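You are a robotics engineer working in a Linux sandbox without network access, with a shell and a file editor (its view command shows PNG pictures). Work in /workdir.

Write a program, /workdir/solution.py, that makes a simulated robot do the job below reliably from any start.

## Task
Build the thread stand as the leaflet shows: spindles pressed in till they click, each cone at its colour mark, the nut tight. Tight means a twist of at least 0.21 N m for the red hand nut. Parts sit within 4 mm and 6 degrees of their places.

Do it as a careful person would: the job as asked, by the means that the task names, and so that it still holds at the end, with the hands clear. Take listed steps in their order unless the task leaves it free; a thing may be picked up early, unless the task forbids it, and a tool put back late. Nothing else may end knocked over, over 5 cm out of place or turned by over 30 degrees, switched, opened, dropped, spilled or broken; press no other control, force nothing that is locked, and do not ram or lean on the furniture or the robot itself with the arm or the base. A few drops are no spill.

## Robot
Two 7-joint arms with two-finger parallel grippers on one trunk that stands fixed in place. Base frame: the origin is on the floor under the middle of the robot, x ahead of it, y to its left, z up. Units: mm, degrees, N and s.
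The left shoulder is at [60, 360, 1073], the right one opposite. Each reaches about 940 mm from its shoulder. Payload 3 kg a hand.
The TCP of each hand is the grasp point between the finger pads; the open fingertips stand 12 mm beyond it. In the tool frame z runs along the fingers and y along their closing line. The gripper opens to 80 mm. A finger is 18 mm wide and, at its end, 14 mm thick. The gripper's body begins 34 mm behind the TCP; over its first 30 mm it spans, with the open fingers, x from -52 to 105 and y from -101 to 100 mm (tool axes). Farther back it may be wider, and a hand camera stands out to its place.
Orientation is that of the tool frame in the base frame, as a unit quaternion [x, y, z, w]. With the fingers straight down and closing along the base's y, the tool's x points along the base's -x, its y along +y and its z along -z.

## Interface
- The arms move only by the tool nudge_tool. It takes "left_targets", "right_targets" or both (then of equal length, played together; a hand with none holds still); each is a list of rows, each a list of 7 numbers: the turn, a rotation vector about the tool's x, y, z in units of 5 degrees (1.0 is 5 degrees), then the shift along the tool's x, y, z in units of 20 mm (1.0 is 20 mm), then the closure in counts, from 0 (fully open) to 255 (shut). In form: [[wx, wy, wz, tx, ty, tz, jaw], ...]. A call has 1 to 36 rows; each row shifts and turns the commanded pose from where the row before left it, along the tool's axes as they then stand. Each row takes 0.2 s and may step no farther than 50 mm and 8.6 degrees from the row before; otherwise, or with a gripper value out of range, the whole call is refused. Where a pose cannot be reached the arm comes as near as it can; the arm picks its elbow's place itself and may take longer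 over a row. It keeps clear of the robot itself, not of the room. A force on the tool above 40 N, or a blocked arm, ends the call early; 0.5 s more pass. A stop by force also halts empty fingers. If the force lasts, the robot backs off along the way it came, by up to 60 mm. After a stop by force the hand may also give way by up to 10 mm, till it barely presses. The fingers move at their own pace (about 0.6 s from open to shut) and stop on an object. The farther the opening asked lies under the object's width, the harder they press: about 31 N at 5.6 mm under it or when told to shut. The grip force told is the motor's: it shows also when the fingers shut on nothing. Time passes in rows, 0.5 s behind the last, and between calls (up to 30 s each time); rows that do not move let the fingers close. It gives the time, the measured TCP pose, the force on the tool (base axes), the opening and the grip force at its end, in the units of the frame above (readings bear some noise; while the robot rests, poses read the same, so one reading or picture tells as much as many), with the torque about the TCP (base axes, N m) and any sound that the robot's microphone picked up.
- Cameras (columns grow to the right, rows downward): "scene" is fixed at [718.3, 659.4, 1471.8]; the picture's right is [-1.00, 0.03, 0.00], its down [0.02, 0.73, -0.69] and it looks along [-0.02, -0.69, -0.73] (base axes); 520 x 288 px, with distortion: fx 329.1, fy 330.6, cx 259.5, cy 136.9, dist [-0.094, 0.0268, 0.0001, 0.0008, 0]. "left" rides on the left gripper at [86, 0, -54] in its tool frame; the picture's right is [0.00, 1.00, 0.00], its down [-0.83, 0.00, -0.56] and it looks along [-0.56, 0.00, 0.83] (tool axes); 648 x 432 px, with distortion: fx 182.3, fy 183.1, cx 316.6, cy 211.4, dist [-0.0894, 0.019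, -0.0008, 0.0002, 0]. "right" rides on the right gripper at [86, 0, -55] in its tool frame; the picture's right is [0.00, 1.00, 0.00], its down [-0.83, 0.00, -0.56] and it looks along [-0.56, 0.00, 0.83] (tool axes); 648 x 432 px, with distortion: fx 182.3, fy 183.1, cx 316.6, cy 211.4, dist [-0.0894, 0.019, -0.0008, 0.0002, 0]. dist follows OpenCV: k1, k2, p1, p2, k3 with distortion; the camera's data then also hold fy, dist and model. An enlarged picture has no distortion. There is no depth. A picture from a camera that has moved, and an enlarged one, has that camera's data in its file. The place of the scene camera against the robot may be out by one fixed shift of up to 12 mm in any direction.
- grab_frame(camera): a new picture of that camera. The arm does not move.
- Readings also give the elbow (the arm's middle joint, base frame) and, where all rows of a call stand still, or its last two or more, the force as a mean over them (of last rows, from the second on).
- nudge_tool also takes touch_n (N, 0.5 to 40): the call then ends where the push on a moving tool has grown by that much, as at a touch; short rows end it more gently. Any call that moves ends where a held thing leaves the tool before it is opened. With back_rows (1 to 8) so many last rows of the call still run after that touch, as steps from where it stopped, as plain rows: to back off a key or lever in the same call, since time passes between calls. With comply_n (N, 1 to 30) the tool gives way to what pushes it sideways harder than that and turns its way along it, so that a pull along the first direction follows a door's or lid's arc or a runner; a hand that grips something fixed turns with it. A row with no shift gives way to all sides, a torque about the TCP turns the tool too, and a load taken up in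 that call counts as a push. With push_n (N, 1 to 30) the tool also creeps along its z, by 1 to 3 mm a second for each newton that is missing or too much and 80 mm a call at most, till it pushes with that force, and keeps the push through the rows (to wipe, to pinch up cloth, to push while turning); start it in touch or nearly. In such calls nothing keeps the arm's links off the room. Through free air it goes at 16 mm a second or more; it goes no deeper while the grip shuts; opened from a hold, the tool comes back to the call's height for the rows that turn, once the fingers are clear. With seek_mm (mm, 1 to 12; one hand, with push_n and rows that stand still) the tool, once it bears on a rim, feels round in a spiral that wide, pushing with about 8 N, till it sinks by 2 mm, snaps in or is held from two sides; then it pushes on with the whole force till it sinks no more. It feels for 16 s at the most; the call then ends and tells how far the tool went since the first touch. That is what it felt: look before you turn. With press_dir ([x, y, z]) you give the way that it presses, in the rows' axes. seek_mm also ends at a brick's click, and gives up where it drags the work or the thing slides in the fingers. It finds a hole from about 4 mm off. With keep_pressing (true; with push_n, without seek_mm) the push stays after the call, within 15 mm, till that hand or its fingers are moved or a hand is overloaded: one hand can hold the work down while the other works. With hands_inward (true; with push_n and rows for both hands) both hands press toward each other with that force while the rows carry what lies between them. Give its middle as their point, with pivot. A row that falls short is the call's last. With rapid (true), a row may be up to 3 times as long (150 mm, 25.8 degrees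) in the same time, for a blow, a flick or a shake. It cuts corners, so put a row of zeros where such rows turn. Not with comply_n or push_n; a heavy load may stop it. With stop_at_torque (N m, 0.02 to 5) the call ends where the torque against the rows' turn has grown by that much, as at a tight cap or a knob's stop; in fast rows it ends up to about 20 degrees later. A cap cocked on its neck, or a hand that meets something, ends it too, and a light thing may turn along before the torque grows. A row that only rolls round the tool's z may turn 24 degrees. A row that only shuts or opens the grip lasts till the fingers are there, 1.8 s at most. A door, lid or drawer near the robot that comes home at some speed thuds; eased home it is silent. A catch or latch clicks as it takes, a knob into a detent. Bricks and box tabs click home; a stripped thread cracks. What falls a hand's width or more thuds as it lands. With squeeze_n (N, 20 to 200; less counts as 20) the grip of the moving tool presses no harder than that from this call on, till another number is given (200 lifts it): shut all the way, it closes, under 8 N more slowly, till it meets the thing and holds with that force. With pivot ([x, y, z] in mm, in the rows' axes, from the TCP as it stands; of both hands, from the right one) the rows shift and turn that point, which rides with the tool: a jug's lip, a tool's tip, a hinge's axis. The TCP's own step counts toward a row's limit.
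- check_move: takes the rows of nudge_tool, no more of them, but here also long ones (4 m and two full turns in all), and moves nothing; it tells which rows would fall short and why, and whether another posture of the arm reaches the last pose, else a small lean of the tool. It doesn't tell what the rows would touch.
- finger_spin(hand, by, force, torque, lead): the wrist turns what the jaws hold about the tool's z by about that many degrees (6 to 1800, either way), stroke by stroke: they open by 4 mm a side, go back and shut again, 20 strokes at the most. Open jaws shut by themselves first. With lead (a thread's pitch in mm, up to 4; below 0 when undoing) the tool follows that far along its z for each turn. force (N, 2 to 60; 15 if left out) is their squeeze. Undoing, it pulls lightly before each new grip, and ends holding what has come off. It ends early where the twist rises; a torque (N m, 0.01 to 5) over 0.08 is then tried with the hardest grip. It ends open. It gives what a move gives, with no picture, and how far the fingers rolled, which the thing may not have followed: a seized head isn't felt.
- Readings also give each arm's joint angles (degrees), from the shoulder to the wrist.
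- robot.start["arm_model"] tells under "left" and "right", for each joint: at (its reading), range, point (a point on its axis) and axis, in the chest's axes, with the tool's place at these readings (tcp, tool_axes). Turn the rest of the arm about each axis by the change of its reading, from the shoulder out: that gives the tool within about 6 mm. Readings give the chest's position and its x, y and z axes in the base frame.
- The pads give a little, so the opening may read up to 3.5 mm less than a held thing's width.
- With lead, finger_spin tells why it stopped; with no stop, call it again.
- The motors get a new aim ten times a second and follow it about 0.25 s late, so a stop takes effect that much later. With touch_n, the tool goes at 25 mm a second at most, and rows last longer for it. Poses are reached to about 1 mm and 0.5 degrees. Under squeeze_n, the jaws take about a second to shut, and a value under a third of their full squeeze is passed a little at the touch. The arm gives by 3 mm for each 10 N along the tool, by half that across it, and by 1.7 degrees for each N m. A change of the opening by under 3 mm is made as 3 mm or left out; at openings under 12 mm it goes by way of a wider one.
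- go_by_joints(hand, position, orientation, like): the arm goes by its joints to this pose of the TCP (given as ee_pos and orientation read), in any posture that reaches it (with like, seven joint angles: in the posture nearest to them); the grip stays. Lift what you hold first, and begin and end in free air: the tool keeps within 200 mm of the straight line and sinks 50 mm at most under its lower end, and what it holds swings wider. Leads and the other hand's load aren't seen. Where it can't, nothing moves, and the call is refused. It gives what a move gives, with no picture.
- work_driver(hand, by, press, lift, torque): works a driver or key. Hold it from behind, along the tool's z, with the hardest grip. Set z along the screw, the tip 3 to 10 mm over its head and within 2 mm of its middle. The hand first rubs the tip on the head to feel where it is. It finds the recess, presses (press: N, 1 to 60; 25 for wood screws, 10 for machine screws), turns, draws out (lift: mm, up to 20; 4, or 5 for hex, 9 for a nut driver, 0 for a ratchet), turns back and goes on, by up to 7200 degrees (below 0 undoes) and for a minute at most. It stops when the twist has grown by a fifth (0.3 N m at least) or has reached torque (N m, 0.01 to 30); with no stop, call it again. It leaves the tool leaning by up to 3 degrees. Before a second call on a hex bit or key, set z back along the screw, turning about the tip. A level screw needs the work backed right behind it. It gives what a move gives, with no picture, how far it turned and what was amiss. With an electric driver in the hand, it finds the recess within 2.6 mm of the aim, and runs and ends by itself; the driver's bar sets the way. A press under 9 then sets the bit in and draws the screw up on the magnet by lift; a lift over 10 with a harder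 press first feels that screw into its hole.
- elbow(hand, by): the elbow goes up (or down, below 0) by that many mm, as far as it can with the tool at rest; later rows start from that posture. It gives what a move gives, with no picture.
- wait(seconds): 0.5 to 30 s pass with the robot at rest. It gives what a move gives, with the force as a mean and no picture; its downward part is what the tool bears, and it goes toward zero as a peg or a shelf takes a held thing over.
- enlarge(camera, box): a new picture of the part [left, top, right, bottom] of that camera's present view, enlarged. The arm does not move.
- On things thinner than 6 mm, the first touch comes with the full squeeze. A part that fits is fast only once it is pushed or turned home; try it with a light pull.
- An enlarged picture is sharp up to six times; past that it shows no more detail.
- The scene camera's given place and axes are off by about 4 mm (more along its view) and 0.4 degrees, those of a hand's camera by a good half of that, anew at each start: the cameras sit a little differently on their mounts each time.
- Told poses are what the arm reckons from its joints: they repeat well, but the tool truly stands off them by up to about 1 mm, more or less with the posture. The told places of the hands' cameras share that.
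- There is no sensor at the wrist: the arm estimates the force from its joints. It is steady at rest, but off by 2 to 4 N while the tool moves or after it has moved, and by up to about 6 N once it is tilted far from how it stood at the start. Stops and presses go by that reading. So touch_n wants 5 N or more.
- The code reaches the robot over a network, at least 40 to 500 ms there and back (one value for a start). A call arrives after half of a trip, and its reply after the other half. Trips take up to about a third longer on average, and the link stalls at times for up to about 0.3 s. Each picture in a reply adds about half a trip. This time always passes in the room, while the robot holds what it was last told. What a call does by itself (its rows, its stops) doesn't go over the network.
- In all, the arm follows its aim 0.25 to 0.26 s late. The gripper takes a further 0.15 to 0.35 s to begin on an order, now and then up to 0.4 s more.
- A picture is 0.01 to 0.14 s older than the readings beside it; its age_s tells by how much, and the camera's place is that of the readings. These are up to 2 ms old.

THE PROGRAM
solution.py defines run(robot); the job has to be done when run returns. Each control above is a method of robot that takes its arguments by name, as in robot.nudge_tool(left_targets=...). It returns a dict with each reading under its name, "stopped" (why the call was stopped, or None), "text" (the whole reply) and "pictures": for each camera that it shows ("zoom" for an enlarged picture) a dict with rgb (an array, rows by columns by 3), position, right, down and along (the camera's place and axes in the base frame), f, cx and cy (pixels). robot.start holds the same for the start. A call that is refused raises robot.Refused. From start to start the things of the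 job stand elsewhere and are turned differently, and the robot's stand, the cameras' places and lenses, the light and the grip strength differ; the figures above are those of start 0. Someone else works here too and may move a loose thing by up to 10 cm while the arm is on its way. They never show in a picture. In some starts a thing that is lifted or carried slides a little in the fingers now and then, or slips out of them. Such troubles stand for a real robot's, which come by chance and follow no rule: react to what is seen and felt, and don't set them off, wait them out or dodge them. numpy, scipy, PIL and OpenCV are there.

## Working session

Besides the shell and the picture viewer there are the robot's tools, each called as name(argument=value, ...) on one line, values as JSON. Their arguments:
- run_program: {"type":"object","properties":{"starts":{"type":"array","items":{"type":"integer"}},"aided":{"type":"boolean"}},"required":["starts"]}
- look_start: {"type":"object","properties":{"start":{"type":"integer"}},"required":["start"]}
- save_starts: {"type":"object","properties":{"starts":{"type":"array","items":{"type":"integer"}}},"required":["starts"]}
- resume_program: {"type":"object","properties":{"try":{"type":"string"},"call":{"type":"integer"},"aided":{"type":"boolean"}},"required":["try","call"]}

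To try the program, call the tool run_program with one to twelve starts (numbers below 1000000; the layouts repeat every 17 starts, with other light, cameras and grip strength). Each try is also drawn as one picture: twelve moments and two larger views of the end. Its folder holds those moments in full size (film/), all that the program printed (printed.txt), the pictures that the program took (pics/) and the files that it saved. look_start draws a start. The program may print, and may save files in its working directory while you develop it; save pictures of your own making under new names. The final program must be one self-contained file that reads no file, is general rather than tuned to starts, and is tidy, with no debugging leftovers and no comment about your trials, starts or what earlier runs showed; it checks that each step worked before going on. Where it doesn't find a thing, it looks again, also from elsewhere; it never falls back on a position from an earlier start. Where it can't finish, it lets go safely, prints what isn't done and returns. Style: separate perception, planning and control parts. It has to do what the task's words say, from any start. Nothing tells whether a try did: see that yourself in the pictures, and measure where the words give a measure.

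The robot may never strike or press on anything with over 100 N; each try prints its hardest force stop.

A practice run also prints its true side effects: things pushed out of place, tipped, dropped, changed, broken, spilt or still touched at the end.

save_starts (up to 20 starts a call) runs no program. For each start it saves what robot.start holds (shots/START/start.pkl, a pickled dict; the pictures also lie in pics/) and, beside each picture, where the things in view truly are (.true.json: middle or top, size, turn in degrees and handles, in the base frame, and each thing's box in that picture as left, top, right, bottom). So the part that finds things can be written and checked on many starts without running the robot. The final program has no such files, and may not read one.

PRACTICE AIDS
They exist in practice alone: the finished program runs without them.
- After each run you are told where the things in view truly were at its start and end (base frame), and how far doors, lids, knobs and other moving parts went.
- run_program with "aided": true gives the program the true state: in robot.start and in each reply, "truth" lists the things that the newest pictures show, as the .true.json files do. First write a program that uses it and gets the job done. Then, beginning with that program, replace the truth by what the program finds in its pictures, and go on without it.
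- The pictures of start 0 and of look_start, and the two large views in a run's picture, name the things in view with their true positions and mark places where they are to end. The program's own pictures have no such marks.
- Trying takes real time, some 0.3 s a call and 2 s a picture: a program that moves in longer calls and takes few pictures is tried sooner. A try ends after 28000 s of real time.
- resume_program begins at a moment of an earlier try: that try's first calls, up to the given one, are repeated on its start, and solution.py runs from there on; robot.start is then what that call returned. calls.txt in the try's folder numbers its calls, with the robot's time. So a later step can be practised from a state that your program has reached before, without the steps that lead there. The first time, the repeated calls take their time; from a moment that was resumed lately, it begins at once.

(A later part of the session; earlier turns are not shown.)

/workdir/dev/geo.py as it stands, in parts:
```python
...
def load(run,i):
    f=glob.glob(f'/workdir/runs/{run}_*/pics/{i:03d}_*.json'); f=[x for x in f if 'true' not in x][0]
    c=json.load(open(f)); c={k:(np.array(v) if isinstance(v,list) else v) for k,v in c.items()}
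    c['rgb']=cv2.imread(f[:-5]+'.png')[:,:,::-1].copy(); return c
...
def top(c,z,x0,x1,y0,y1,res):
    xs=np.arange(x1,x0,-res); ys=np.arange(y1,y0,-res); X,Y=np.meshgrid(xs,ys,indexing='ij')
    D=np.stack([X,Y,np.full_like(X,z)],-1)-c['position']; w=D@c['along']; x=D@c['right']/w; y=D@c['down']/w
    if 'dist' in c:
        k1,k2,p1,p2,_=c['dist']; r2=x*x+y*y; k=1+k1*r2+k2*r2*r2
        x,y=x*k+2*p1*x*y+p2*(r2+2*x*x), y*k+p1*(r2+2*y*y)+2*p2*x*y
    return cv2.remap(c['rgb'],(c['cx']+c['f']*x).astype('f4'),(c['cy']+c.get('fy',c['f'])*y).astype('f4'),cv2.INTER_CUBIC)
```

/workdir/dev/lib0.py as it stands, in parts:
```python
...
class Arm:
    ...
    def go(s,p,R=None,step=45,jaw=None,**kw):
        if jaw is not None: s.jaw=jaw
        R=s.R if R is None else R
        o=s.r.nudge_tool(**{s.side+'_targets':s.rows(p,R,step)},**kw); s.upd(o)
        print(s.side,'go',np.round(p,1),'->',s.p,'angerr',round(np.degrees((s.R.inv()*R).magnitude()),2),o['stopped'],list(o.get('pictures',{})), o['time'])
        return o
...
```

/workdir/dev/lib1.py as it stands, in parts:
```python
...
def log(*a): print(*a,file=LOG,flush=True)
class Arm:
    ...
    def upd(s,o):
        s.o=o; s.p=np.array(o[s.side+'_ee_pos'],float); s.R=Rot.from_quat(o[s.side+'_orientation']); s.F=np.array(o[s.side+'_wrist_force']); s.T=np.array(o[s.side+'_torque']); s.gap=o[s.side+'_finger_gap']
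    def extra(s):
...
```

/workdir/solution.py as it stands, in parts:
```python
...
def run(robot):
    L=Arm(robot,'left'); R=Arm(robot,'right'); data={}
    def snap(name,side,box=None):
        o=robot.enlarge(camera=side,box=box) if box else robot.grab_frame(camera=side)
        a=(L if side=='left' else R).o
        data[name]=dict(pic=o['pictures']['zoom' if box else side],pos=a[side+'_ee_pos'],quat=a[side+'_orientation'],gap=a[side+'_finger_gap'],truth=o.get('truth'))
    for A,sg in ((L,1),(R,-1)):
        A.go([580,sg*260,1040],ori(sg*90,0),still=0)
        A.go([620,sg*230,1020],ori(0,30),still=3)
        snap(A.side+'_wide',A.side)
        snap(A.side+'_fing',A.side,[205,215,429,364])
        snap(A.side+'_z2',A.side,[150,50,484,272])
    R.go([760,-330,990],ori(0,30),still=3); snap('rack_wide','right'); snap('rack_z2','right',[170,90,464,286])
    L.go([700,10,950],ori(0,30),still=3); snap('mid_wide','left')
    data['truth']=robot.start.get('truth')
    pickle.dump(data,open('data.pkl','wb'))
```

run_program(starts=[0,4,7,10,12,14,16], aided=true)

```text
start 0: the program ran to its end; ended at 20 s after 15 calls; force stops 0; side effects: none; picture: runs/008_start0/film.png
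truly, at the start (base frame, mm): stand base middle [803.0, 13.0, 762.0], turned -90.0 degrees; black cone plate middle [626.0, -218.0, 745.0], turned -85.0 degrees; cone holder middle [660.0, 133.0, 757.0], turned -86.0 degrees; red thread cone middle [603.0, 299.0, 794.0], turned -64.0 degrees; black cone plate middle [636.0, -297.0, 745.0], turned -88.0 degrees; cone holder middle [709.0, 57.0, 757.0], turned -94.0 degrees; white thread cone middle [817.0, 243.0, 794.0], turned -86.0 degrees; black cone plate middle [732.0, -222.0, 745.0], turned -82.0 degrees; cone holder middle [663.0, -51.0, 757.0], turned -113.0 degrees; blue thread cone middle [832.0, 333.0, 794.0], turned -119.0 degrees; black cone plate middle [720.0, -304.0, 745.0], turned -96.0 degrees; cone holder middle [681.0, -120.0, 757.0], turned -111.0 degrees; yellow thread cone middle [684.0, 206.0, 794.0], turned -89.0 degrees; square mast middle [839.0, -237.0, 851.0], turned -98.0 degrees; thread guide bar middle [599.0, -5.0, 746.0], turned -97.0 degrees; spindle middle [833.0, -281.0, 795.0], turned -98.0 degrees
truly, at the end (base frame, mm): stand base middle [803.0, 13.0, 762.0], turned -90.0 degrees; black cone plate middle [626.0, -218.0, 745.0], turned -85.0 degrees; cone holder middle [660.0, 133.0, 757.0], turned -86.0 degrees; red thread cone middle [603.0, 299.0, 794.0], turned -64.0 degrees; black cone plate middle [636.0, -297.0, 745.0], turned -88.0 degrees; cone holder middle [709.0, 57.0, 757.0], turned -94.0 degrees; white thread cone middle [817.0, 243.0, 794.0], turned -86.0 degrees; black cone plate middle [732.0, -222.0, 745.0], turned -82.0 degrees; cone holder middle [663.0, -51.0, 757.0], turned -113.0 degrees; blue thread cone middle [832.0, 333.0, 794.0], turned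 -119.0 degrees; black cone plate middle [720.0, -304.0, 745.0], turned -96.0 degrees; cone holder middle [681.0, -120.0, 757.0], turned -111.0 degrees; yellow thread cone middle [684.0, 206.0, 794.0], turned -89.0 degrees; square mast middle [839.0, -237.0, 851.0], turned -98.0 degrees; thread guide bar middle [599.0, -5.0, 746.0], turned -97.0 degrees; spindle middle [833.0, -281.0, 795.0], turned -98.0 degrees

start 4: the program ran to its end; ended at 20 s after 15 calls; force stops 0; side effects: none; picture: runs/008_start4/film.png
truly, at the start (base frame, mm): stand base middle [816.0, 12.0, 762.0], turned -101.0 degrees; black cone plate middle [647.0, -214.0, 745.0], turned -83.0 degrees; cone holder middle [653.0, 155.0, 757.0], turned -119.0 degrees; red thread cone middle [615.0, 288.0, 794.0], turned -127.0 degrees; black cone plate middle [561.0, -273.0, 745.0], turned -100.0 degrees; cone holder middle [652.0, 91.0, 757.0], turned -92.0 degrees; white thread cone middle [896.0, 255.0, 794.0], turned -89.0 degrees; black cone plate middle [729.0, -223.0, 745.0], turned -97.0 degrees; cone holder middle [636.0, -4.0, 757.0], turned -63.0 degrees; blue thread cone middle [807.0, 349.0, 794.0], turned -96.0 degrees; black cone plate middle [725.0, -339.0, 745.0], turned -73.0 degrees; cone holder middle [623.0, -97.0, 757.0], turned -110.0 degrees; yellow thread cone middle [732.0, 264.0, 794.0], turned -70.0 degrees; square mast middle [811.0, -208.0, 851.0], turned -74.0 degrees; thread guide bar middle [563.0, -70.0, 746.0], turned -89.0 degrees; spindle middle [824.0, -252.0, 795.0], turned -74.0 degrees
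truly, at the end (base frame, mm): stand base middle [816.0, 12.0, 762.0], turned -101.0 degrees; black cone plate middle [647.0, -214.0, 745.0], turned -83.0 degrees; cone holder middle [653.0, 155.0, 757.0], turned -119.0 degrees; red thread cone middle [615.0, 288.0, 794.0], turned -127.0 degrees; black cone plate middle [561.0, -273.0, 745.0], turned -100.0 degrees; cone holder middle [652.0, 91.0, 757.0], turned -92.0 degrees; white thread cone middle [896.0, 255.0, 794.0], turned -89.0 degrees; black cone plate middle [729.0, -223.0, 745.0], turned -97.0 degrees; cone holder middle [636.0, -4.0, 757.0], turned -63.0 degrees; blue thread cone middle [807.0, 349.0, 794.0], turned -96.0 degrees; black cone plate middle [725.0, -339.0, 745.0], turned -73.0 degrees; cone holder middle [623.0, -97.0, 757.0], turned -110.0 degrees; yellow thread cone middle [732.0, 264.0, 794.0], turned -70.0 degrees; square mast middle [811.0, -208.0, 851.0], turned -74.0 degrees; thread guide bar middle [563.0, -70.0, 746.0], turned -89.0 degrees; spindle middle [824.0, -252.0, 795.0], turned -74.0 degrees

start 7: the program ran to its end; ended at 21 s after 15 calls; force stops 0; side effects: none; picture: runs/008_start7/film.png
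truly, at the start (base frame, mm): stand base middle [770.0, 7.0, 762.0], turned -93.0 degrees; black cone plate middle [648.0, -182.0, 745.0], turned -124.0 degrees; cone holder middle [644.0, 85.0, 757.0], turned -82.0 degrees; red thread cone middle [728.0, 332.0, 794.0], turned -107.0 degrees; black cone plate middle [591.0, -278.0, 745.0], turned -75.0 degrees; cone holder middle [640.0, 16.0, 757.0], turned -80.0 degrees; white thread cone middle [892.0, 150.0, 794.0], turned -98.0 degrees; black cone plate middle [730.0, -210.0, 745.0], turned -90.0 degrees; cone holder middle [621.0, -39.0, 757.0], turned -86.0 degrees; blue thread cone middle [814.0, 313.0, 794.0], turned -62.0 degrees; black cone plate middle [708.0, -302.0, 745.0], turned -74.0 degrees; cone holder middle [670.0, -102.0, 757.0], turned -88.0 degrees; yellow thread cone middle [789.0, 223.0, 794.0], turned -85.0 degrees; square mast middle [808.0, -246.0, 851.0], turned -83.0 degrees; thread guide bar middle [569.0, -57.0, 746.0], turned -86.0 degrees; spindle middle [813.0, -290.0, 795.0], turned -83.0 degrees
truly, at the end (base frame, mm): stand base middle [770.0, 7.0, 762.0], turned -93.0 degrees; black cone plate middle [648.0, -182.0, 745.0], turned -124.0 degrees; cone holder middle [644.0, 85.0, 757.0], turned -82.0 degrees; red thread cone middle [728.0, 332.0, 794.0], turned -107.0 degrees; black cone plate middle [591.0, -278.0, 745.0], turned -75.0 degrees; cone holder middle [640.0, 16.0, 757.0], turned -80.0 degrees; white thread cone middle [892.0, 150.0, 794.0], turned -98.0 degrees; black cone plate middle [730.0, -210.0, 745.0], turned -90.0 degrees; cone holder middle [621.0, -39.0, 757.0], turned -86.0 degrees; blue thread cone middle [814.0, 313.0, 794.0], turned -62.0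 degrees; black cone plate middle [708.0, -302.0, 745.0], turned -74.0 degrees; cone holder middle [670.0, -102.0, 757.0], turned -88.0 degrees; yellow thread cone middle [789.0, 223.0, 794.0], turned -85.0 degrees; square mast middle [808.0, -246.0, 851.0], turned -83.0 degrees; thread guide bar middle [569.0, -57.0, 746.0], turned -86.0 degrees; spindle middle [813.0, -290.0, 795.0], turned -83.0 degrees

start 10: the program ran to its end; ended at 20 s after 15 calls; force stops 0; side effects: none; picture: runs/008_start10/film.png
truly, at the start (base frame, mm): stand base middle [772.0, 19.0, 762.0], turned -90.0 degrees; black cone plate middle [622.0, -193.0, 745.0], turned -88.0 degrees; cone holder middle [648.0, 110.0, 757.0], turned -94.0 degrees; red thread cone middle [708.0, 324.0, 794.0], turned -99.0 degrees; black cone plate middle [619.0, -320.0, 745.0], turned -101.0 degrees; cone holder middle [641.0, 51.0, 757.0], turned -95.0 degrees; white thread cone middle [942.0, 197.0, 794.0], turned -115.0 degrees; black cone plate middle [759.0, -199.0, 745.0], turned -101.0 degrees; cone holder middle [661.0, -39.0, 757.0], turned -113.0 degrees; blue thread cone middle [801.0, 372.0, 794.0], turned -103.0 degrees; black cone plate middle [758.0, -345.0, 745.0], turned -116.0 degrees; cone holder middle [680.0, -122.0, 757.0], turned -93.0 degrees; yellow thread cone middle [695.0, 236.0, 794.0], turned -93.0 degrees; square mast middle [859.0, -214.0, 851.0], turned -91.0 degrees; thread guide bar middle [582.0, 26.0, 746.0], turned -88.0 degrees; spindle middle [858.0, -259.0, 795.0], turned -91.0 degrees
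truly, at the end (base frame, mm): stand base middle [772.0, 19.0, 762.0], turned -90.0 degrees; black cone plate middle [622.0, -193.0, 745.0], turned -88.0 degrees; cone holder middle [648.0, 110.0, 757.0], turned -94.0 degrees; red thread cone middle [708.0, 324.0, 794.0], turned -99.0 degrees; black cone plate middle [619.0, -320.0, 745.0], turned -101.0 degrees; cone holder middle [641.0, 51.0, 757.0], turned -95.0 degrees; white thread cone middle [942.0, 197.0, 794.0], turned -115.0 degrees; black cone plate middle [759.0, -199.0, 745.0], turned -101.0 degrees; cone holder middle [661.0, -39.0, 757.0], turned -113.0 degrees; blue thread cone middle [801.0, 372.0, 794.0], turned -103.0 degrees; black cone plate middle [758.0, -345.0, 745.0], turned -116.0 degrees; cone holder middle [680.0, -122.0, 757.0], turned -93.0 degrees; yellow thread cone middle [695.0, 236.0, 794.0], turned -93.0 degrees; square mast middle [859.0, -214.0, 851.0], turned -91.0 degrees; thread guide bar middle [582.0, 26.0, 746.0], turned -88.0 degrees; spindle middle [858.0, -259.0, 795.0], turned -91.0 degrees

start 12: the program ran to its end; ended at 20 s after 15 calls; force stops 0; side effects: none; picture: runs/008_start12/film.png
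truly, at the start (base frame, mm): stand base middle [777.0, 8.0, 762.0], turned -93.0 degrees; black cone plate middle [562.0, -176.0, 745.0], turned -93.0 degrees; cone holder middle [662.0, 145.0, 757.0], turned -88.0 degrees; red thread cone middle [646.0, 344.0, 794.0], turned -73.0 degrees; black cone plate middle [583.0, -281.0, 745.0], turned -71.0 degrees; cone holder middle [662.0, 77.0, 757.0], turned -106.0 degrees; white thread cone middle [805.0, 225.0, 794.0], turned -81.0 degrees; black cone plate middle [642.0, -177.0, 745.0], turned -88.0 degrees; cone holder middle [638.0, -36.0, 757.0], turned -71.0 degrees; blue thread cone middle [807.0, 319.0, 794.0], turned -93.0 degrees; black cone plate middle [720.0, -335.0, 745.0], turned -76.0 degrees; cone holder middle [742.0, -192.0, 757.0], turned -74.0 degrees; yellow thread cone middle [689.0, 258.0, 794.0], turned -90.0 degrees; square mast middle [851.0, -211.0, 851.0], turned -95.0 degrees; thread guide bar middle [556.0, 35.0, 746.0], turned -90.0 degrees; spindle middle [847.0, -256.0, 795.0], turned -95.0 degrees
truly, at the end (base frame, mm): stand base middle [777.0, 8.0, 762.0], turned -93.0 degrees; black cone plate middle [562.0, -176.0, 745.0], turned -93.0 degrees; cone holder middle [662.0, 145.0, 757.0], turned -88.0 degrees; red thread cone middle [646.0, 344.0, 794.0], turned -73.0 degrees; black cone plate middle [583.0, -281.0, 745.0], turned -71.0 degrees; cone holder middle [662.0, 77.0, 757.0], turned -106.0 degrees; white thread cone middle [805.0, 225.0, 794.0], turned -81.0 degrees; black cone plate middle [642.0, -177.0, 745.0], turned -88.0 degrees; cone holder middle [638.0, -36.0, 757.0], turned -71.0 degrees; blue thread cone middle [807.0, 319.0, 794.0], turned -93.0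 degrees; black cone plate middle [720.0, -335.0, 745.0], turned -76.0 degrees; cone holder middle [742.0, -192.0, 757.0], turned -74.0 degrees; yellow thread cone middle [689.0, 258.0, 794.0], turned -90.0 degrees; square mast middle [851.0, -211.0, 851.0], turned -95.0 degrees; thread guide bar middle [556.0, 35.0, 746.0], turned -90.0 degrees; spindle middle [847.0, -256.0, 795.0], turned -95.0 degrees

start 14: the program ran to its end; ended at 25 s after 15 calls; force stops 0; side effects: none; picture: runs/008_start14/film.png
truly, at the start (base frame, mm): stand base middle [793.0, 6.0, 762.0], turned -102.0 degrees; black cone plate middle [650.0, -215.0, 745.0], turned -82.0 degrees; cone holder middle [622.0, 119.0, 757.0], turned -107.0 degrees; red thread cone middle [581.0, 308.0, 794.0], turned -101.0 degrees; black cone plate middle [634.0, -303.0, 745.0], turned -99.0 degrees; cone holder middle [632.0, 52.0, 757.0], turned -82.0 degrees; white thread cone middle [791.0, 246.0, 794.0], turned -113.0 degrees; black cone plate middle [730.0, -210.0, 745.0], turned -90.0 degrees; cone holder middle [672.0, -34.0, 757.0], turned -85.0 degrees; blue thread cone middle [701.0, 354.0, 794.0], turned -90.0 degrees; black cone plate middle [731.0, -339.0, 745.0], turned -86.0 degrees; cone holder middle [660.0, -90.0, 757.0], turned -72.0 degrees; yellow thread cone middle [705.0, 223.0, 794.0], turned -78.0 degrees; square mast middle [893.0, -218.0, 851.0], turned -112.0 degrees; thread guide bar middle [565.0, -35.0, 746.0], turned -92.0 degrees; spindle middle [876.0, -260.0, 795.0], turned -112.0 degrees
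truly, at the end (base frame, mm): stand base middle [793.0, 6.0, 762.0], turned -102.0 degrees; black cone plate middle [650.0, -215.0, 745.0], turned -82.0 degrees; cone holder middle [622.0, 119.0, 757.0], turned -107.0 degrees; red thread cone middle [581.0, 308.0, 794.0], turned -101.0 degrees; black cone plate middle [634.0, -303.0, 745.0], turned -99.0 degrees; cone holder middle [632.0, 52.0, 757.0], turned -82.0 degrees; white thread cone middle [791.0, 246.0, 794.0], turned -113.0 degrees; black cone plate middle [730.0, -210.0, 745.0], turned -90.0 degrees; cone holder middle [672.0, -34.0, 757.0], turned -85.0 degrees; blue thread cone middle [701.0, 354.0, 794.0], turned -90.0 degrees; black cone plate middle [731.0, -339.0, 745.0], turned -86.0 degrees; cone holder middle [660.0, -90.0, 757.0], turned -72.0 degrees; yellow thread cone middle [705.0, 223.0, 794.0], turned -78.0 degrees; square mast middle [893.0, -218.0, 851.0], turned -112.0 degrees; thread guide bar middle [565.0, -35.0, 746.0], turned -92.0 degrees; spindle middle [876.0, -260.0, 795.0], turned -112.0 degrees

start 16: the program ran to its end; ended at 20 s after 15 calls; force stops 0; side effects: none; picture: runs/008_start16/film.png
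truly, at the start (base frame, mm): stand base middle [760.0, 21.0, 762.0], turned -92.0 degrees; black cone plate middle [641.0, -209.0, 745.0], turned -80.0 degrees; cone holder middle [602.0, -2.0, 757.0], turned -74.0 degrees; red thread cone middle [686.0, 323.0, 794.0], turned -97.0 degrees; black cone plate middle [575.0, -311.0, 745.0], turned -107.0 degrees; cone holder middle [642.0, 92.0, 757.0], turned -92.0 degrees; white thread cone middle [794.0, 256.0, 794.0], turned -97.0 degrees; black cone plate middle [736.0, -201.0, 745.0], turned -90.0 degrees; cone holder middle [657.0, -16.0, 757.0], turned -87.0 degrees; blue thread cone middle [816.0, 363.0, 794.0], turned -101.0 degrees; black cone plate middle [728.0, -300.0, 745.0], turned -82.0 degrees; cone holder middle [618.0, -93.0, 757.0], turned -66.0 degrees; yellow thread cone middle [721.0, 237.0, 794.0], turned -92.0 degrees; square mast middle [842.0, -226.0, 851.0], turned -84.0 degrees; thread guide bar middle [551.0, -28.0, 746.0], turned -90.0 degrees; spindle middle [847.0, -270.0, 795.0], turned -84.0 degrees
truly, at the end (base frame, mm): stand base middle [760.0, 21.0, 762.0], turned -92.0 degrees; black cone plate middle [641.0, -209.0, 745.0], turned -80.0 degrees; cone holder middle [602.0, -2.0, 757.0], turned -74.0 degrees; red thread cone middle [686.0, 323.0, 794.0], turned -97.0 degrees; black cone plate middle [575.0, -311.0, 745.0], turned -107.0 degrees; cone holder middle [642.0, 92.0, 757.0], turned -92.0 degrees; white thread cone middle [794.0, 256.0, 794.0], turned -97.0 degrees; black cone plate middle [736.0, -201.0, 745.0], turned -90.0 degrees; cone holder middle [657.0, -16.0, 757.0], turned -87.0 degrees; blue thread cone middle [816.0, 363.0, 794.0], turned -101.0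 degrees; black cone plate middle [728.0, -300.0, 745.0], turned -82.0 degrees; cone holder middle [618.0, -93.0, 757.0], turned -66.0 degrees; yellow thread cone middle [721.0, 237.0, 794.0], turned -92.0 degrees; square mast middle [842.0, -226.0, 851.0], turned -84.0 degrees; thread guide bar middle [551.0, -28.0, 746.0], turned -90.0 degrees; spindle middle [847.0, -270.0, 795.0], turned -84.0 degrees
```

```bash
cd /workdir
python3 - <<'E'
import sys,glob,pickle; sys.path.insert(0,'dev')
from geo import *
ims=[]
for f in sorted(glob.glob('runs/00[78]*/data.pkl'))[:4]:
    d=pickle.load(open(f,'rb'))
    ims.append(np.hstack([top(d[k]['pic'],752,500,1000,-500,460,1.5) for k in ('left_wide','right_wide')]+[cv2.resize(d['right_fing']['pic']['rgb'],(500,334))]))
cv2.imwrite('tmp/m.png',np.vstack(ims)[:,:,::-1])
print({k:(v if k!='rgb' else v.shape) for k,v in d['left_fing']['pic'].items()})
for f in sorted(glob.glob('runs/00[78]*/data.pkl')):
    d=pickle.load(open(f,'rb')); print([(d[k]['pic']['cx'],d[k]['pic']['cy'],d[k]['pic']['dist'][0]) for k in ('left_wide','right_wide')])
E
```

```text
{'position': array([ 665. ,  231.1, 1110.4]), 'right': array([ 0.006 , -1.    , -0.0016]), 'down': array([-0.9973, -0.006 ,  0.0721]), 'along': array([-0.0721,  0.0011, -0.9974]), 'f': 482.7, 'cx': 322.9, 'cy': -6.8, 'age_s': 0.027, 'rgb': (436, 648, 3)}
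[(316.6, 211.4, np.float64(-0.0894)), (316.6, 211.4, np.float64(-0.0894))]
[(316.6, 211.4, np.float64(-0.0894)), (316.6, 211.4, np.float64(-0.0894))]
[(316.6, 211.4, np.float64(-0.0894)), (316.6, 211.4, np.float64(-0.0894))]
[(316.6, 211.4, np.float64(-0.0894)), (316.6, 211.4, np.float64(-0.0894))]
[(316.6, 211.4, np.float64(-0.0894)), (316.6, 211.4, np.float64(-0.0894))]
[(316.6, 211.4, np.float64(-0.0894)), (316.6, 211.4, np.float64(-0.0894))]
[(316.6, 211.4, np.float64(-0.0894)), (316.6, 211.4, np.float64(-0.0894))]
[(316.6, 211.4, np.float64(-0.0894)), (316.6, 211.4, np.float64(-0.0894))]
```

View /workdir/tmp/m.png

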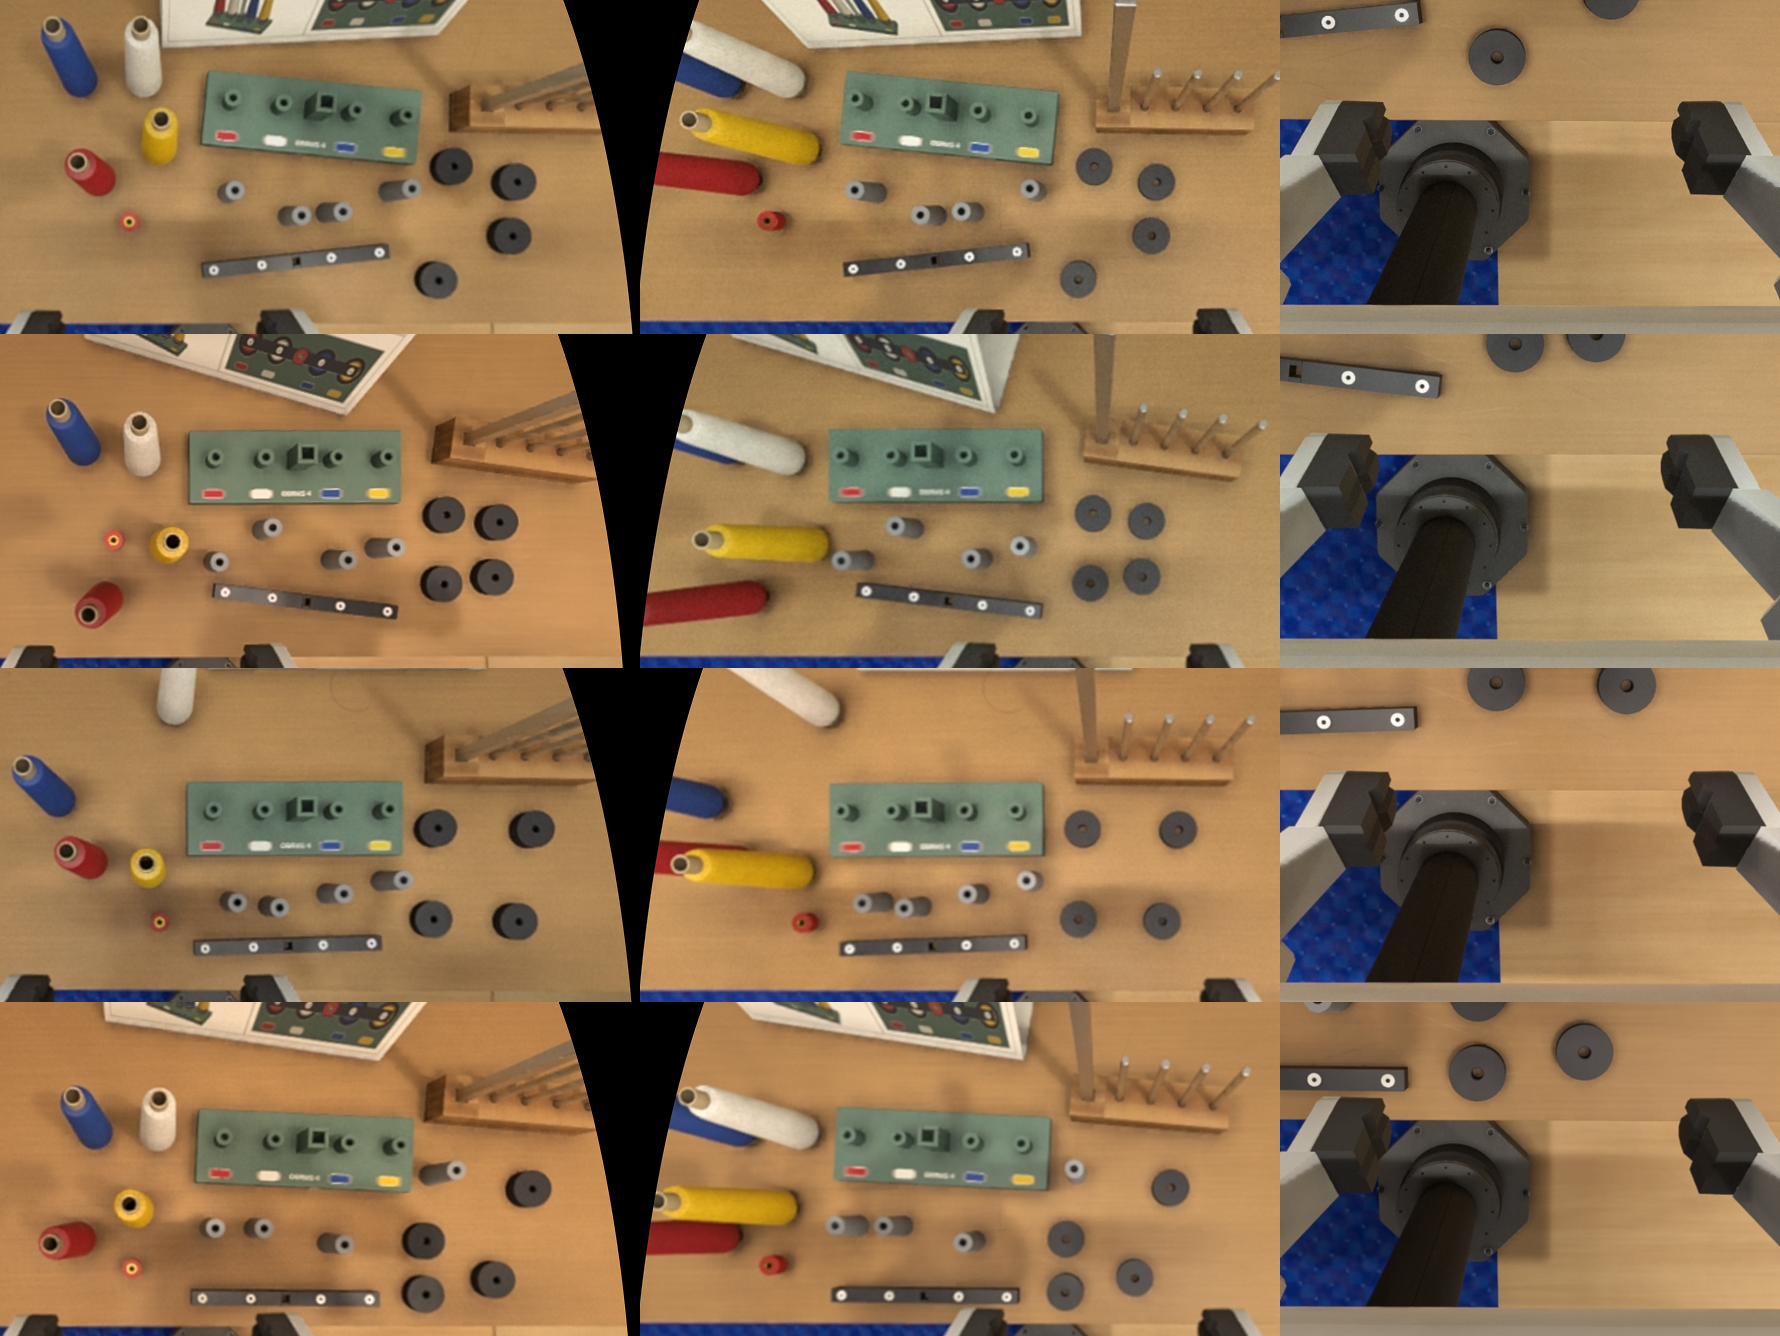

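```bash
cd /workdir; cat > dev/fing.py <<'E'
import sys,glob,pickle; sys.path.insert(0,'dev')
from geo import *
from scipy.spatial.transform import Rotation as Rot
from scipy.ndimage import map_coordinates, gaussian_filter1d
from scipy.optimize import least_squares
np.set_printoptions(precision=2,suppress=True,linewidth=200)
def edge(c,a,b,w=8,sign=1):
    g=c['rgb'].astype(float).mean(2); a=np.array(a,float); b=np.array(b,float); t=(b-a)/np.linalg.norm(b-a); n=np.array([t[1],-t[0]])
    P=a+np.linspace(0,1,30)[:,None]*(b-a); s=np.arange(-w,w,0.1); Q=P[:,None]+s[:,None]*n
    pr=gaussian_filter1d(map_coordinates(g,[Q[...,1],Q[...,0]],order=3),8,axis=1,order=1)*sign
    return P+s[pr.argmax(1)][:,None]*n
# camera-frame 3D lines from three gaps
cs={80.1:load('005',6),40.0:load('005',9),0.0:load('005',11)}
k=436/432
L={'C':{80.1:((375,85),(432,200)),40.0:((385,85),(422,205)),0.0:((386,85),(393,210))},
   'D':{80.1:((420,228),(375,313)),40.0:((406,235),(382,320)),0.0:((376,240),(372,328))},
   'A':{80.1:((270,72),(350,72)),40.0:((290,74),(370,74)),0.0:((300,75),(375,75))},
   'B':{80.1:((290,322),(355,324)),40.0:((300,331),(365,333)),0.0:((300,338),(360,339))}}
Rc=np.array([[0,1,0],[-0.8269,0,-0.5624],[-0.5624,0,0.8269]]); pc=np.array([85.5,0,-54.3])
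for name in 'CD':
    obs=[]
    for g,c in cs.items():
        a,b=L[name][g]; pts=edge(c,(a[0],a[1]*k),(b[0],b[1]*k))
        d=np.c_[(pts[:,0]-c['cx'])/c['f'],(pts[:,1]-c['cy'])/c['f'],np.ones(len(pts))]@Rc
        obs.append((g,d))
    def res(p):
        out=[]
        for g,d in obs:
            P=np.array([p[0],p[1]+g/2,0]) if name=='C' else np.array([0,p[1]+g/2,p[0]])
            t=np.array([p[2],p[3],1]) if name=='C' else np.array([1,p[3],p[2]])
            n=np.cross(P-pc,t); n/=np.linalg.norm(n); out+=list(d@n*100)
        return out
    r=least_squares(res,[9,9,0,0] if name=='C' else [-8,8,0,0]); print(name,r.x,np.std(r.fun))
    if name=='C': pC=r.x
    else: pD=r.x
for name,sg in (('A',1),('B',-1)):
    for g,c in cs.items():
        a,b=L[name][g]; pts=edge(c,(a[0],a[1]*k),(b[0],b[1]*k),sign=sg).mean(0)
        d=np.array([(pts[0]-c['cx'])/c['f'],(pts[1]-c['cy'])/c['f'],1])@Rc
        print(name,g,pc+d*((pC[0]-pc[0])/d[0] if name=='A' else (pD[0]-pc[2])/d[2]))
for f in sorted(glob.glob('runs/00[78]*/data.pkl')):
    d=pickle.load(open(f,'rb'))
    for s in ('left','right'):
        e=d[s+'_fing']; R=Rot.from_quat(e['quat']); print(R.inv().apply(e['pic']['position']-e['pos']),R.inv().apply(e['pic']['along'])*100,end=' ')
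    print()
E
python3 dev/fing.py
```

```text
C [11.22  5.6  -0.01  0.  ] 0.2995972037598781
D [-7.39  4.15 -0.01 -0.  ] 0.2813648524132589
A 80.1 [11.22 40.17  7.78]
A 40.0 [11.22 21.15  7.83]
A 0.0 [11.22  1.22  7.89]
B 80.1 [-5.02 39.83 -7.39]
B 40.0 [-4.97 20.58 -7.39]
B 0.0 [-4.88  0.52 -7.39]
[ 85.63  -0.51 -55.05] [-56.22  -0.    82.7 ] [ 86.01  -0.11 -53.57] [-56.23   0.    82.69] 
[ 85.27  -0.32 -55.25] [-56.21  -0.06  82.7 ] [ 85.6   -0.34 -53.55] [-56.25  -0.07  82.67] 
[ 86.01  -1.02 -54.71] [-56.19   0.07  82.72] [ 85.57   0.31 -53.35] [-56.05   0.09  82.82] 
[ 85.09  -0.48 -55.37] [-56.3   -0.05  82.65] [ 85.5   -0.55 -53.38] [-56.33   0.05  82.63] 
[ 86.3    0.68 -54.53] [-56.1    0.04  82.79] [ 84.69   0.11 -53.72] [-56.18   0.12  82.73] 
[ 85.85  -0.5  -54.79] [-56.19  -0.01  82.72] [ 85.64   0.25 -54.22] [-56.25   0.17  82.69] 
[ 85.     0.01 -55.51] [-56.23   0.07  82.7 ] [ 85.46  -0.32 -53.98] [-56.17   0.11  82.74] 
[ 86.43  -0.02 -54.24] [-56.21   0.13  82.7 ] [ 84.77   0.51 -53.82] [-56.26   0.06  82.67] 
```

```bash
cd /workdir; cat >> dev/fing.py <<'E'
print('---')
for name in 'CD':
    for g,c in cs.items():
        a,b=L[name][g]; pts=edge(c,(a[0],a[1]*k),(b[0],b[1]*k))
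        d=np.c_[(pts[:,0]-c['cx'])/c['f'],(pts[:,1]-c['cy'])/c['f'],np.ones(len(pts))]@Rc
        P=pc+d*((11.2-pc[0])/d[:,0] if name=='C' else (-7.4-pc[2])/d[:,2])[:,None]
        print(name,g,c['f'],c['cx'],c['cy'],c['rgb'].shape,(P[:,1]-g/2)[::4])
for f in sorted(glob.glob('runs/00[78]*/data.pkl'))[:4]:
    d=pickle.load(open(f,'rb')); st=pickle.load(open('shots/%s/start.pkl'%f.split('start')[1].split('/')[0],'rb'))
    for s in ('left','right'): d[s+'_0']=dict(pic=st['pictures'][s],pos=st[s+'_ee_pos'],quat=st[s+'_orientation'])
    for ks in (('left_0','left_wide','left_z2','mid_wide'),('right_0','right_wide','right_z2','rack_wide')):
        print(*[Rot.from_quat(d[s]['quat']).inv().apply(d[s]['pic']['position']-d[s]['pos']) for s in ks])
E
python3 dev/fing.py | sed -n '/---/,$p'
```

```text
---
C 80.1 993.0 -118.4 -210.8 (436, 648, 3) [5.35 5.36 5.37 5.38 5.37 5.39 5.39 5.42]
C 40.0 1022.6 97.8 -217.1 (436, 648, 3) [5.99 5.98 5.99 5.99 6.01 6.01 6.   6.01]
C 0.0 1043.0 323.9 -220.8 (436, 648, 3) [5.47 5.44 5.43 5.43 5.43 5.43 5.41 5.4 ]
D 80.1 993.0 -118.4 -210.8 (436, 648, 3) [3.92 3.91 3.88 3.84 3.86 3.9  3.86 3.93]
D 40.0 1022.6 97.8 -217.1 (436, 648, 3) [4.52 4.53 4.5  4.54 4.52 4.52 4.53 4.53]
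D 0.0 1043.0 323.9 -220.8 (436, 648, 3) [3.98 4.   3.99 3.99 3.99 4.02 4.01 4.01]
[ 85.9    0.63 -55.3 ] [ 85.63  -0.51 -55.05] [ 85.63  -0.51 -55.05] [ 85.65  -0.98 -54.69]
[ 85.3   -0.37 -54.  ] [ 86.01  -0.11 -53.57] [ 86.01  -0.11 -53.57] [ 85.77  -0.16 -53.45]
[ 86.2   1.  -54.9] [ 85.27  -0.32 -55.25] [ 85.32  -0.32 -55.33] [ 85.45  -0.88 -55.4 ]
[ 84.9   0.1 -53.6] [ 85.6   -0.34 -53.55] [ 85.6   -0.34 -53.55] [ 85.53  -0.14 -53.58]
[ 85.3    0.93 -54.8 ] [ 86.01  -0.92 -54.71] [ 86.01  -1.02 -54.71] [ 86.1   -0.92 -54.66]
[ 85.4   -0.57 -53.6 ] [ 85.48   0.32 -53.4 ] [ 85.62   0.31 -53.44] [ 85.58   0.31 -53.57]
[ 86.6   0.3 -55. ] [ 85.04  -0.48 -55.28] [ 85.09  -0.48 -55.37] [ 85.33  -0.4  -55.34]
[ 85.2    0.43 -53.7 ] [ 85.5   -0.55 -53.38] [ 85.5   -0.45 -53.38] [ 85.5   -0.25 -53.38]
```

```bash
cd /workdir; cat > dev/chroma.py <<'E'
import sys,glob,pickle; sys.path.insert(0,'dev')
from geo import *
from collections import defaultdict
np.set_printoptions(precision=2,suppress=True,linewidth=200)
S=defaultdict(list)
def feat(rgb):
    l=np.log(rgb.astype(float)+4); return np.stack([l.mean(-1),l[...,0]-l[...,1],l[...,1]-l[...,2]],-1)
for f in sorted(glob.glob('runs/00[78]*/data.pkl')):
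    d=pickle.load(open(f,'rb'))
    for k in ('left_wide','right_wide'):
        c=d[k]['pic']; ref=np.median(feat(top(c,740,530,900,-400,400,4)).reshape(-1,3),0); S['table abs'].append(ref)
        T=feat(top(c,740,530,900,-400,400,4)).reshape(-1,3)-ref; m=np.linalg.norm(T[:,1:],axis=1)<0.15; S['table sd'].append(T[m].std(0))
        def ring(x,y,z,r):
            im=feat(top(c,z,x-30,x+30,y-30,y+30,1)); X,Y=np.meshgrid(np.arange(60)-30,np.arange(60)-30); m=abs(np.hypot(X,Y)-r)<1.5
            return np.median(im[m],0)-ref
        S['hand'].append(np.median(feat(c['rgb'][390:420,250:400]).reshape(-1,3),0)-ref)
        for t in d['truth']:
            x,y,_=t['centre']; n=t['name']
            if abs(y-c['position'][1])>260: continue
            if 'plate' in n: S[n].append(ring(x,y,750,17))
            elif 'holder' in n: S[n].append(ring(x,y,774,10))
            elif 'thread cone' in n:
                S[n].append(ring(x,y,800,1))
            elif 'base' in n:
                S[n].append(ring(x+8,y+88,752,8)); a=np.radians(t['yaw']+90)
                for nm,o in zip(('red','white','blue','yellow'),(124,52,-52,-124)): S['mark '+nm].append(ring(x-41*np.cos(a)-o*np.sin(a),y-41*np.sin(a)+o*np.cos(a),752,1))
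            elif 'bar' in n: a=np.radians(t['yaw']); S[n].append(ring(x+88*np.cos(a),y+88*np.sin(a),752,2))
            elif 'spindle' in n: S[n].append(ring(x,y,845,0))
for k,v in S.items(): v=np.array(v); print(f'{k:20s}',len(v),np.median(v,0),v.min(0),v.max(0))
E
python3 dev/chroma.py
```

```text
Traceback (most recent call last):
  File "/workdir/dev/chroma.py", line 26, in <module>
    for nm,o in zip(('red','white','blue','yellow'),(124,52,-52,-124)): S['mark '+nm].append(ring(x-41*np.cos(a)-o*np.sin(a),y-41*np.sin(a)+o*np.cos(a),752,1))
                                                                                             ~~~~^^^^^^^^^^^^^^^^^^^^^^^^^^^^^^^^^^^^^^^^^^^^^^^^^^^^^^^^^^^^^
  File "/workdir/dev/chroma.py", line 15, in ring
    return np.median(im[m],0)-ref
                     ~~^^^
IndexError: boolean index did not match indexed array along axis 1; size of axis is 61 but size of corresponding boolean axis is 60
```

```bash
cd /workdir; sed -i 's/im=feat(top(c,z,x-30,x+30,y-30,y+30,1));/im=feat(top(c,z,x-30,x+30,y-30,y+30,1))[:60,:60];/' dev/chroma.py; python3 dev/chroma.py
```

```text
table abs            16 [4.79 0.24 0.4 ] [4.52 0.19 0.31] [4.94 0.33 0.46]
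table sd             16 [0.16 0.02 0.04] [0.12 0.02 0.03] [0.19 0.03 0.04]
hand                 16 [ 0.32 -0.2  -0.3 ] [ 0.24 -0.21 -0.32] [ 0.36 -0.19 -0.29]
stand base           16 [ 0.   -0.41 -0.24] [-0.11 -0.43 -0.25] [ 0.02 -0.39 -0.23]
mark red             16 [-0.25  0.8  -0.35] [-0.37  0.03 -0.39] [ 0.2   0.98 -0.29]
mark white           16 [ 0.64 -0.22 -0.31] [ 0.61 -0.29 -0.4 ] [ 0.7  -0.2  -0.29]
mark blue            16 [-0.21 -0.5  -0.9 ] [-0.35 -0.59 -0.97] [ 0.16 -0.35 -0.56]
mark yellow          16 [ 0.21 -0.08  0.63] [-0.02 -0.18  0.11] [ 0.34 -0.04  1.14]
cone holder          37 [ 0.22 -0.22 -0.35] [-0.01 -0.24 -0.36] [ 0.44 -0.15 -0.26]
red thread cone      8 [-0.25  0.44 -0.35] [-0.45  0.27 -0.37] [-0.02  0.71 -0.16]
white thread cone    8 [ 0.54 -0.19 -0.29] [ 0.47 -0.21 -0.31] [ 0.65 -0.18 -0.27]
blue thread cone     8 [-0.47 -0.6  -0.98] [-0.58 -0.65 -1.02] [-0.33 -0.44 -0.81]
yellow thread cone   8 [-0.01 -0.09 -0.02] [-2.73 -0.12 -0.15] [0.27 0.46 0.5 ]
thread guide bar     12 [-0.25 -0.22 -0.36] [-0.69 -0.24 -0.37] [-0.13 -0.2  -0.35]
black cone plate     32 [-0.42 -0.22 -0.37] [-0.55 -0.23 -0.38] [-0.29 -0.2  -0.36]
spindle              8 [ 0.24 -0.16 -0.27] [ 0.11 -0.21 -0.31] [ 0.34 -0.12 -0.19]
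```

```bash
cd /workdir; cat > dev/cal.py <<'E'
import numpy as np, cv2
from scipy.spatial.transform import Rotation as Rot
from scipy.optimize import least_squares
CAMERA_AXES=np.array([[0,1,0],[-0.8269,0,-0.5624],[-0.5624,0,0.8269]])
CAMERA_PLACE=np.array([85.5,0,-54.3])
class View:
    def __init__(s,pic,origin,axes,wood=0):
        s.origin=np.array(origin,float); s.axes=axes; s.f=np.array([pic['f'],pic.get('fy',pic['f'])]); s.c=np.array([pic['cx'],pic['cy']]); s.dist=pic.get('dist')
        l=np.log(pic['rgb'].astype(np.float32)+4); s.tones=(np.dstack([l.mean(2),l[...,0]-l[...,1],l[...,1]-l[...,2]])-wood).astype(np.float32)
    def project(s,P):
        d=(np.asarray(P,float)-s.origin)@s.axes.T; w=np.maximum(d[...,2],1); x=d[...,0]/w; y=d[...,1]/w
        if s.dist is not None:
            k1,k2,p1,p2=s.dist[:4]; r2=x*x+y*y; k=1+k1*r2+k2*r2*r2
            x,y=x*k+2*p1*x*y+p2*(r2+2*x*x), y*k+p1*(r2+2*y*y)+2*p2*x*y
        return np.stack([x,y],-1)*s.f+s.c
    def sample(s,P):
        uv=s.project(P).astype(np.float32); sh=uv.shape[:-1]; uv=uv.reshape(-1,sh[-1],2)
        return cv2.remap(s.tones,uv,None,cv2.INTER_LINEAR,borderMode=cv2.BORDER_REPLICATE).reshape(*sh,3)
def seams(gap,zD=-8.0):
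    t=np.linspace(-5.5,5.5,12); one=np.ones_like(t); P=[];N=[]
    for sg in (1,-1):
        P+= [np.c_[8.1*one,sg*(gap/2+8.43)*one,t], np.c_[t,sg*(gap/2+7.0)*one,zD*one]]; N+=[np.tile([0,sg,0],(24,1))]
    return np.vstack(P),np.vstack(N)
def calibrate(pic,gap):
    P,N=seams(gap); v=View(pic,CAMERA_PLACE,CAMERA_AXES)
    def moved(p):
        return (Rot.from_rotvec(CAMERA_AXES[2]*p[...,3:4]/100).as_matrix()@(P-CAMERA_PLACE-p[...,None,:3]).swapaxes(-1,-2)).swapaxes(-1,-2)+CAMERA_PLACE
    def score(p,e):
        Q=moved(p); d=v.sample(Q+N*e)[...,0]-v.sample(Q-N*e)[...,0]; return np.clip(d,-0.8,0.8).mean(-1) if e>0.4 else d.mean(-1)
    best=np.zeros(4)
    for span,n,e in ((8,17,1.0),(1.2,7,0.5),(0.4,5,0.3),(0.15,5,0.25)):
        g=np.linspace(-span,span,n); r=np.linspace(-1,1,5)*min(span,0.8) if span<2 else [0]
        G=np.stack(np.meshgrid(g,g,g,r),-1).reshape(-1,4); G[:,:3]=G[:,:3]@CAMERA_AXES; G+=best
        sc=score(G,e); best=G[sc.argmax()]
    return best,sc.max()
if __name__=='__main__':
    import glob,pickle,time
    np.set_printoptions(precision=2,suppress=True); A={'left':[],'right':[]}
    for f in sorted(glob.glob('runs/00[78]*/data.pkl')):
        d=pickle.load(open(f,'rb'))
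        for s in ('left','right'):
            t=time.time(); p,sc=calibrate(d[s+'_fing']['pic'],80.0); A[s].append(p); print(p,CAMERA_AXES@p[:3],round(float(sc),2),end=' | ')
        print(round(time.time()-t,2))
    for s in A: print(s,np.mean(A[s],0),np.std(A[s],0))
E
python3 dev/cal.py
```

```text
[-4.   -3.    0.18 -0.07] [-3.   3.2  2.4] 1.1 | [-1.67 -0.6  -1.37  0.  ] [-0.6   2.15 -0.2 ] 1.2 | 0.11
[ 0.2   1.   -2.43 -0.12] [ 1.    1.2  -2.13] 1.17 | [-2.55  2.6  -1.1   0.2 ] [2.6  2.73 0.53] 1.08 | 0.11
[-3.08  2.4  -2.    0.33] [2.4  3.68 0.08] 1.12 | [-2.78 -2.8   0.04  0.25] [-2.8   2.28  1.6 ] 1.0 | 0.1
[-3.45 -1.72  0.22  0.05] [-1.72  2.73  2.13] 1.12 | [-5.03 -1.6  -0.43  0.28] [-1.6   4.4   2.48] 1.09 | 0.11
[-2.79  1.28 -0.39 -0.07] [1.28 2.53 1.25] 1.2 | [-1.26  1.8  -2.64  0.  ] [ 1.8   2.53 -1.48] 1.18 | 0.11
[-3.33 -0.33 -0.09  0.45] [-0.33  2.8   1.8 ] 1.13 | [-1.85  1.2  -2.53  0.  ] [ 1.2   2.95 -1.05] 1.49 | 0.1
[ 3.2  -0.4  -3.87  0.12] [-0.4  -0.48 -5.  ] 1.12 | [-7.05  2.12  2.55  0.48] [2.12 4.4  6.08] 1.25 | 0.11
[ 1.79  4.6  -1.92 -0.25] [ 4.6 -0.4 -2.6] 0.96 | [-1.12  1.47 -3.82 -0.15] [ 1.47  3.08 -2.53] 1.04 | 0.11
left [-1.43  0.48 -1.29  0.05] [2.58 2.23 1.4  0.22]
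right [-2.91  0.53 -1.16  0.13] [1.95 1.83 1.83 0.19]
```

```bash
cd /workdir; sed -i 's/zD=-8.0/zD=-6.5/; s/8.1\*one,sg\*(gap\/2+8.43)\*one,t\]/8.35*one,sg*(gap\/2+9.9)*one,t+2]/; s/gap\/2+7.0/gap\/2+8.42/' dev/cal.py; python3 dev/cal.py
```

```text
[-1.49 -3.    0.28 -0.25] [-3.    1.08  1.08] 1.07 | [ 0.84 -0.6  -1.37 -0.07] [-0.6   0.08 -1.6 ] 1.22 | 0.11
[ 2.85  1.   -2.41 -0.07] [ 1.  -1.  -3.6] 1.16 | [ 0.02  2.68 -1.01  0.25] [ 2.68  0.55 -0.85] 1.06 | 0.11
[-0.58  2.52 -2.    0.28] [ 2.52  1.6  -1.33] 1.11 | [-0.22 -2.68  0.19 -0.25] [-2.68  0.08  0.28] 1.0 | 0.11
[-0.95 -1.8   0.32  0.07] [-1.8  0.6  0.8] 1.11 | [-2.56 -1.6  -0.38  0.2 ] [-1.6   2.33  1.13] 1.07 | 0.11
[-0.29  1.28 -0.29  0.05] [ 1.28  0.4  -0.08] 1.2 | [ 1.29  1.88 -2.6  -0.07] [ 1.88  0.4  -2.88] 1.16 | 0.08
[-0.83 -0.4   0.01  0.6 ] [-0.4   0.68  0.48] 1.13 | [ 0.8   1.2  -2.51  0.  ] [ 1.2   0.75 -2.53] 1.48 | 0.08
[ 6.07 -0.4  -3.85  0.07] [-0.4  -2.85 -6.6 ] 1.05 | [-4.66  2.2   2.72  0.48] [2.2  2.33 4.88] 1.23 | 0.08
[ 4.44  4.67 -1.91 -0.15] [ 4.67 -2.6  -4.08] 0.96 | [ 1.48  1.53 -3.83 -0.12] [ 1.53  0.93 -4.  ] 1.03 | 0.08
left [ 1.15  0.48 -1.23  0.08] [2.7  2.28 1.44 0.25]
right [-0.38  0.58 -1.1   0.05] [2.01 1.83 1.89 0.22]
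```

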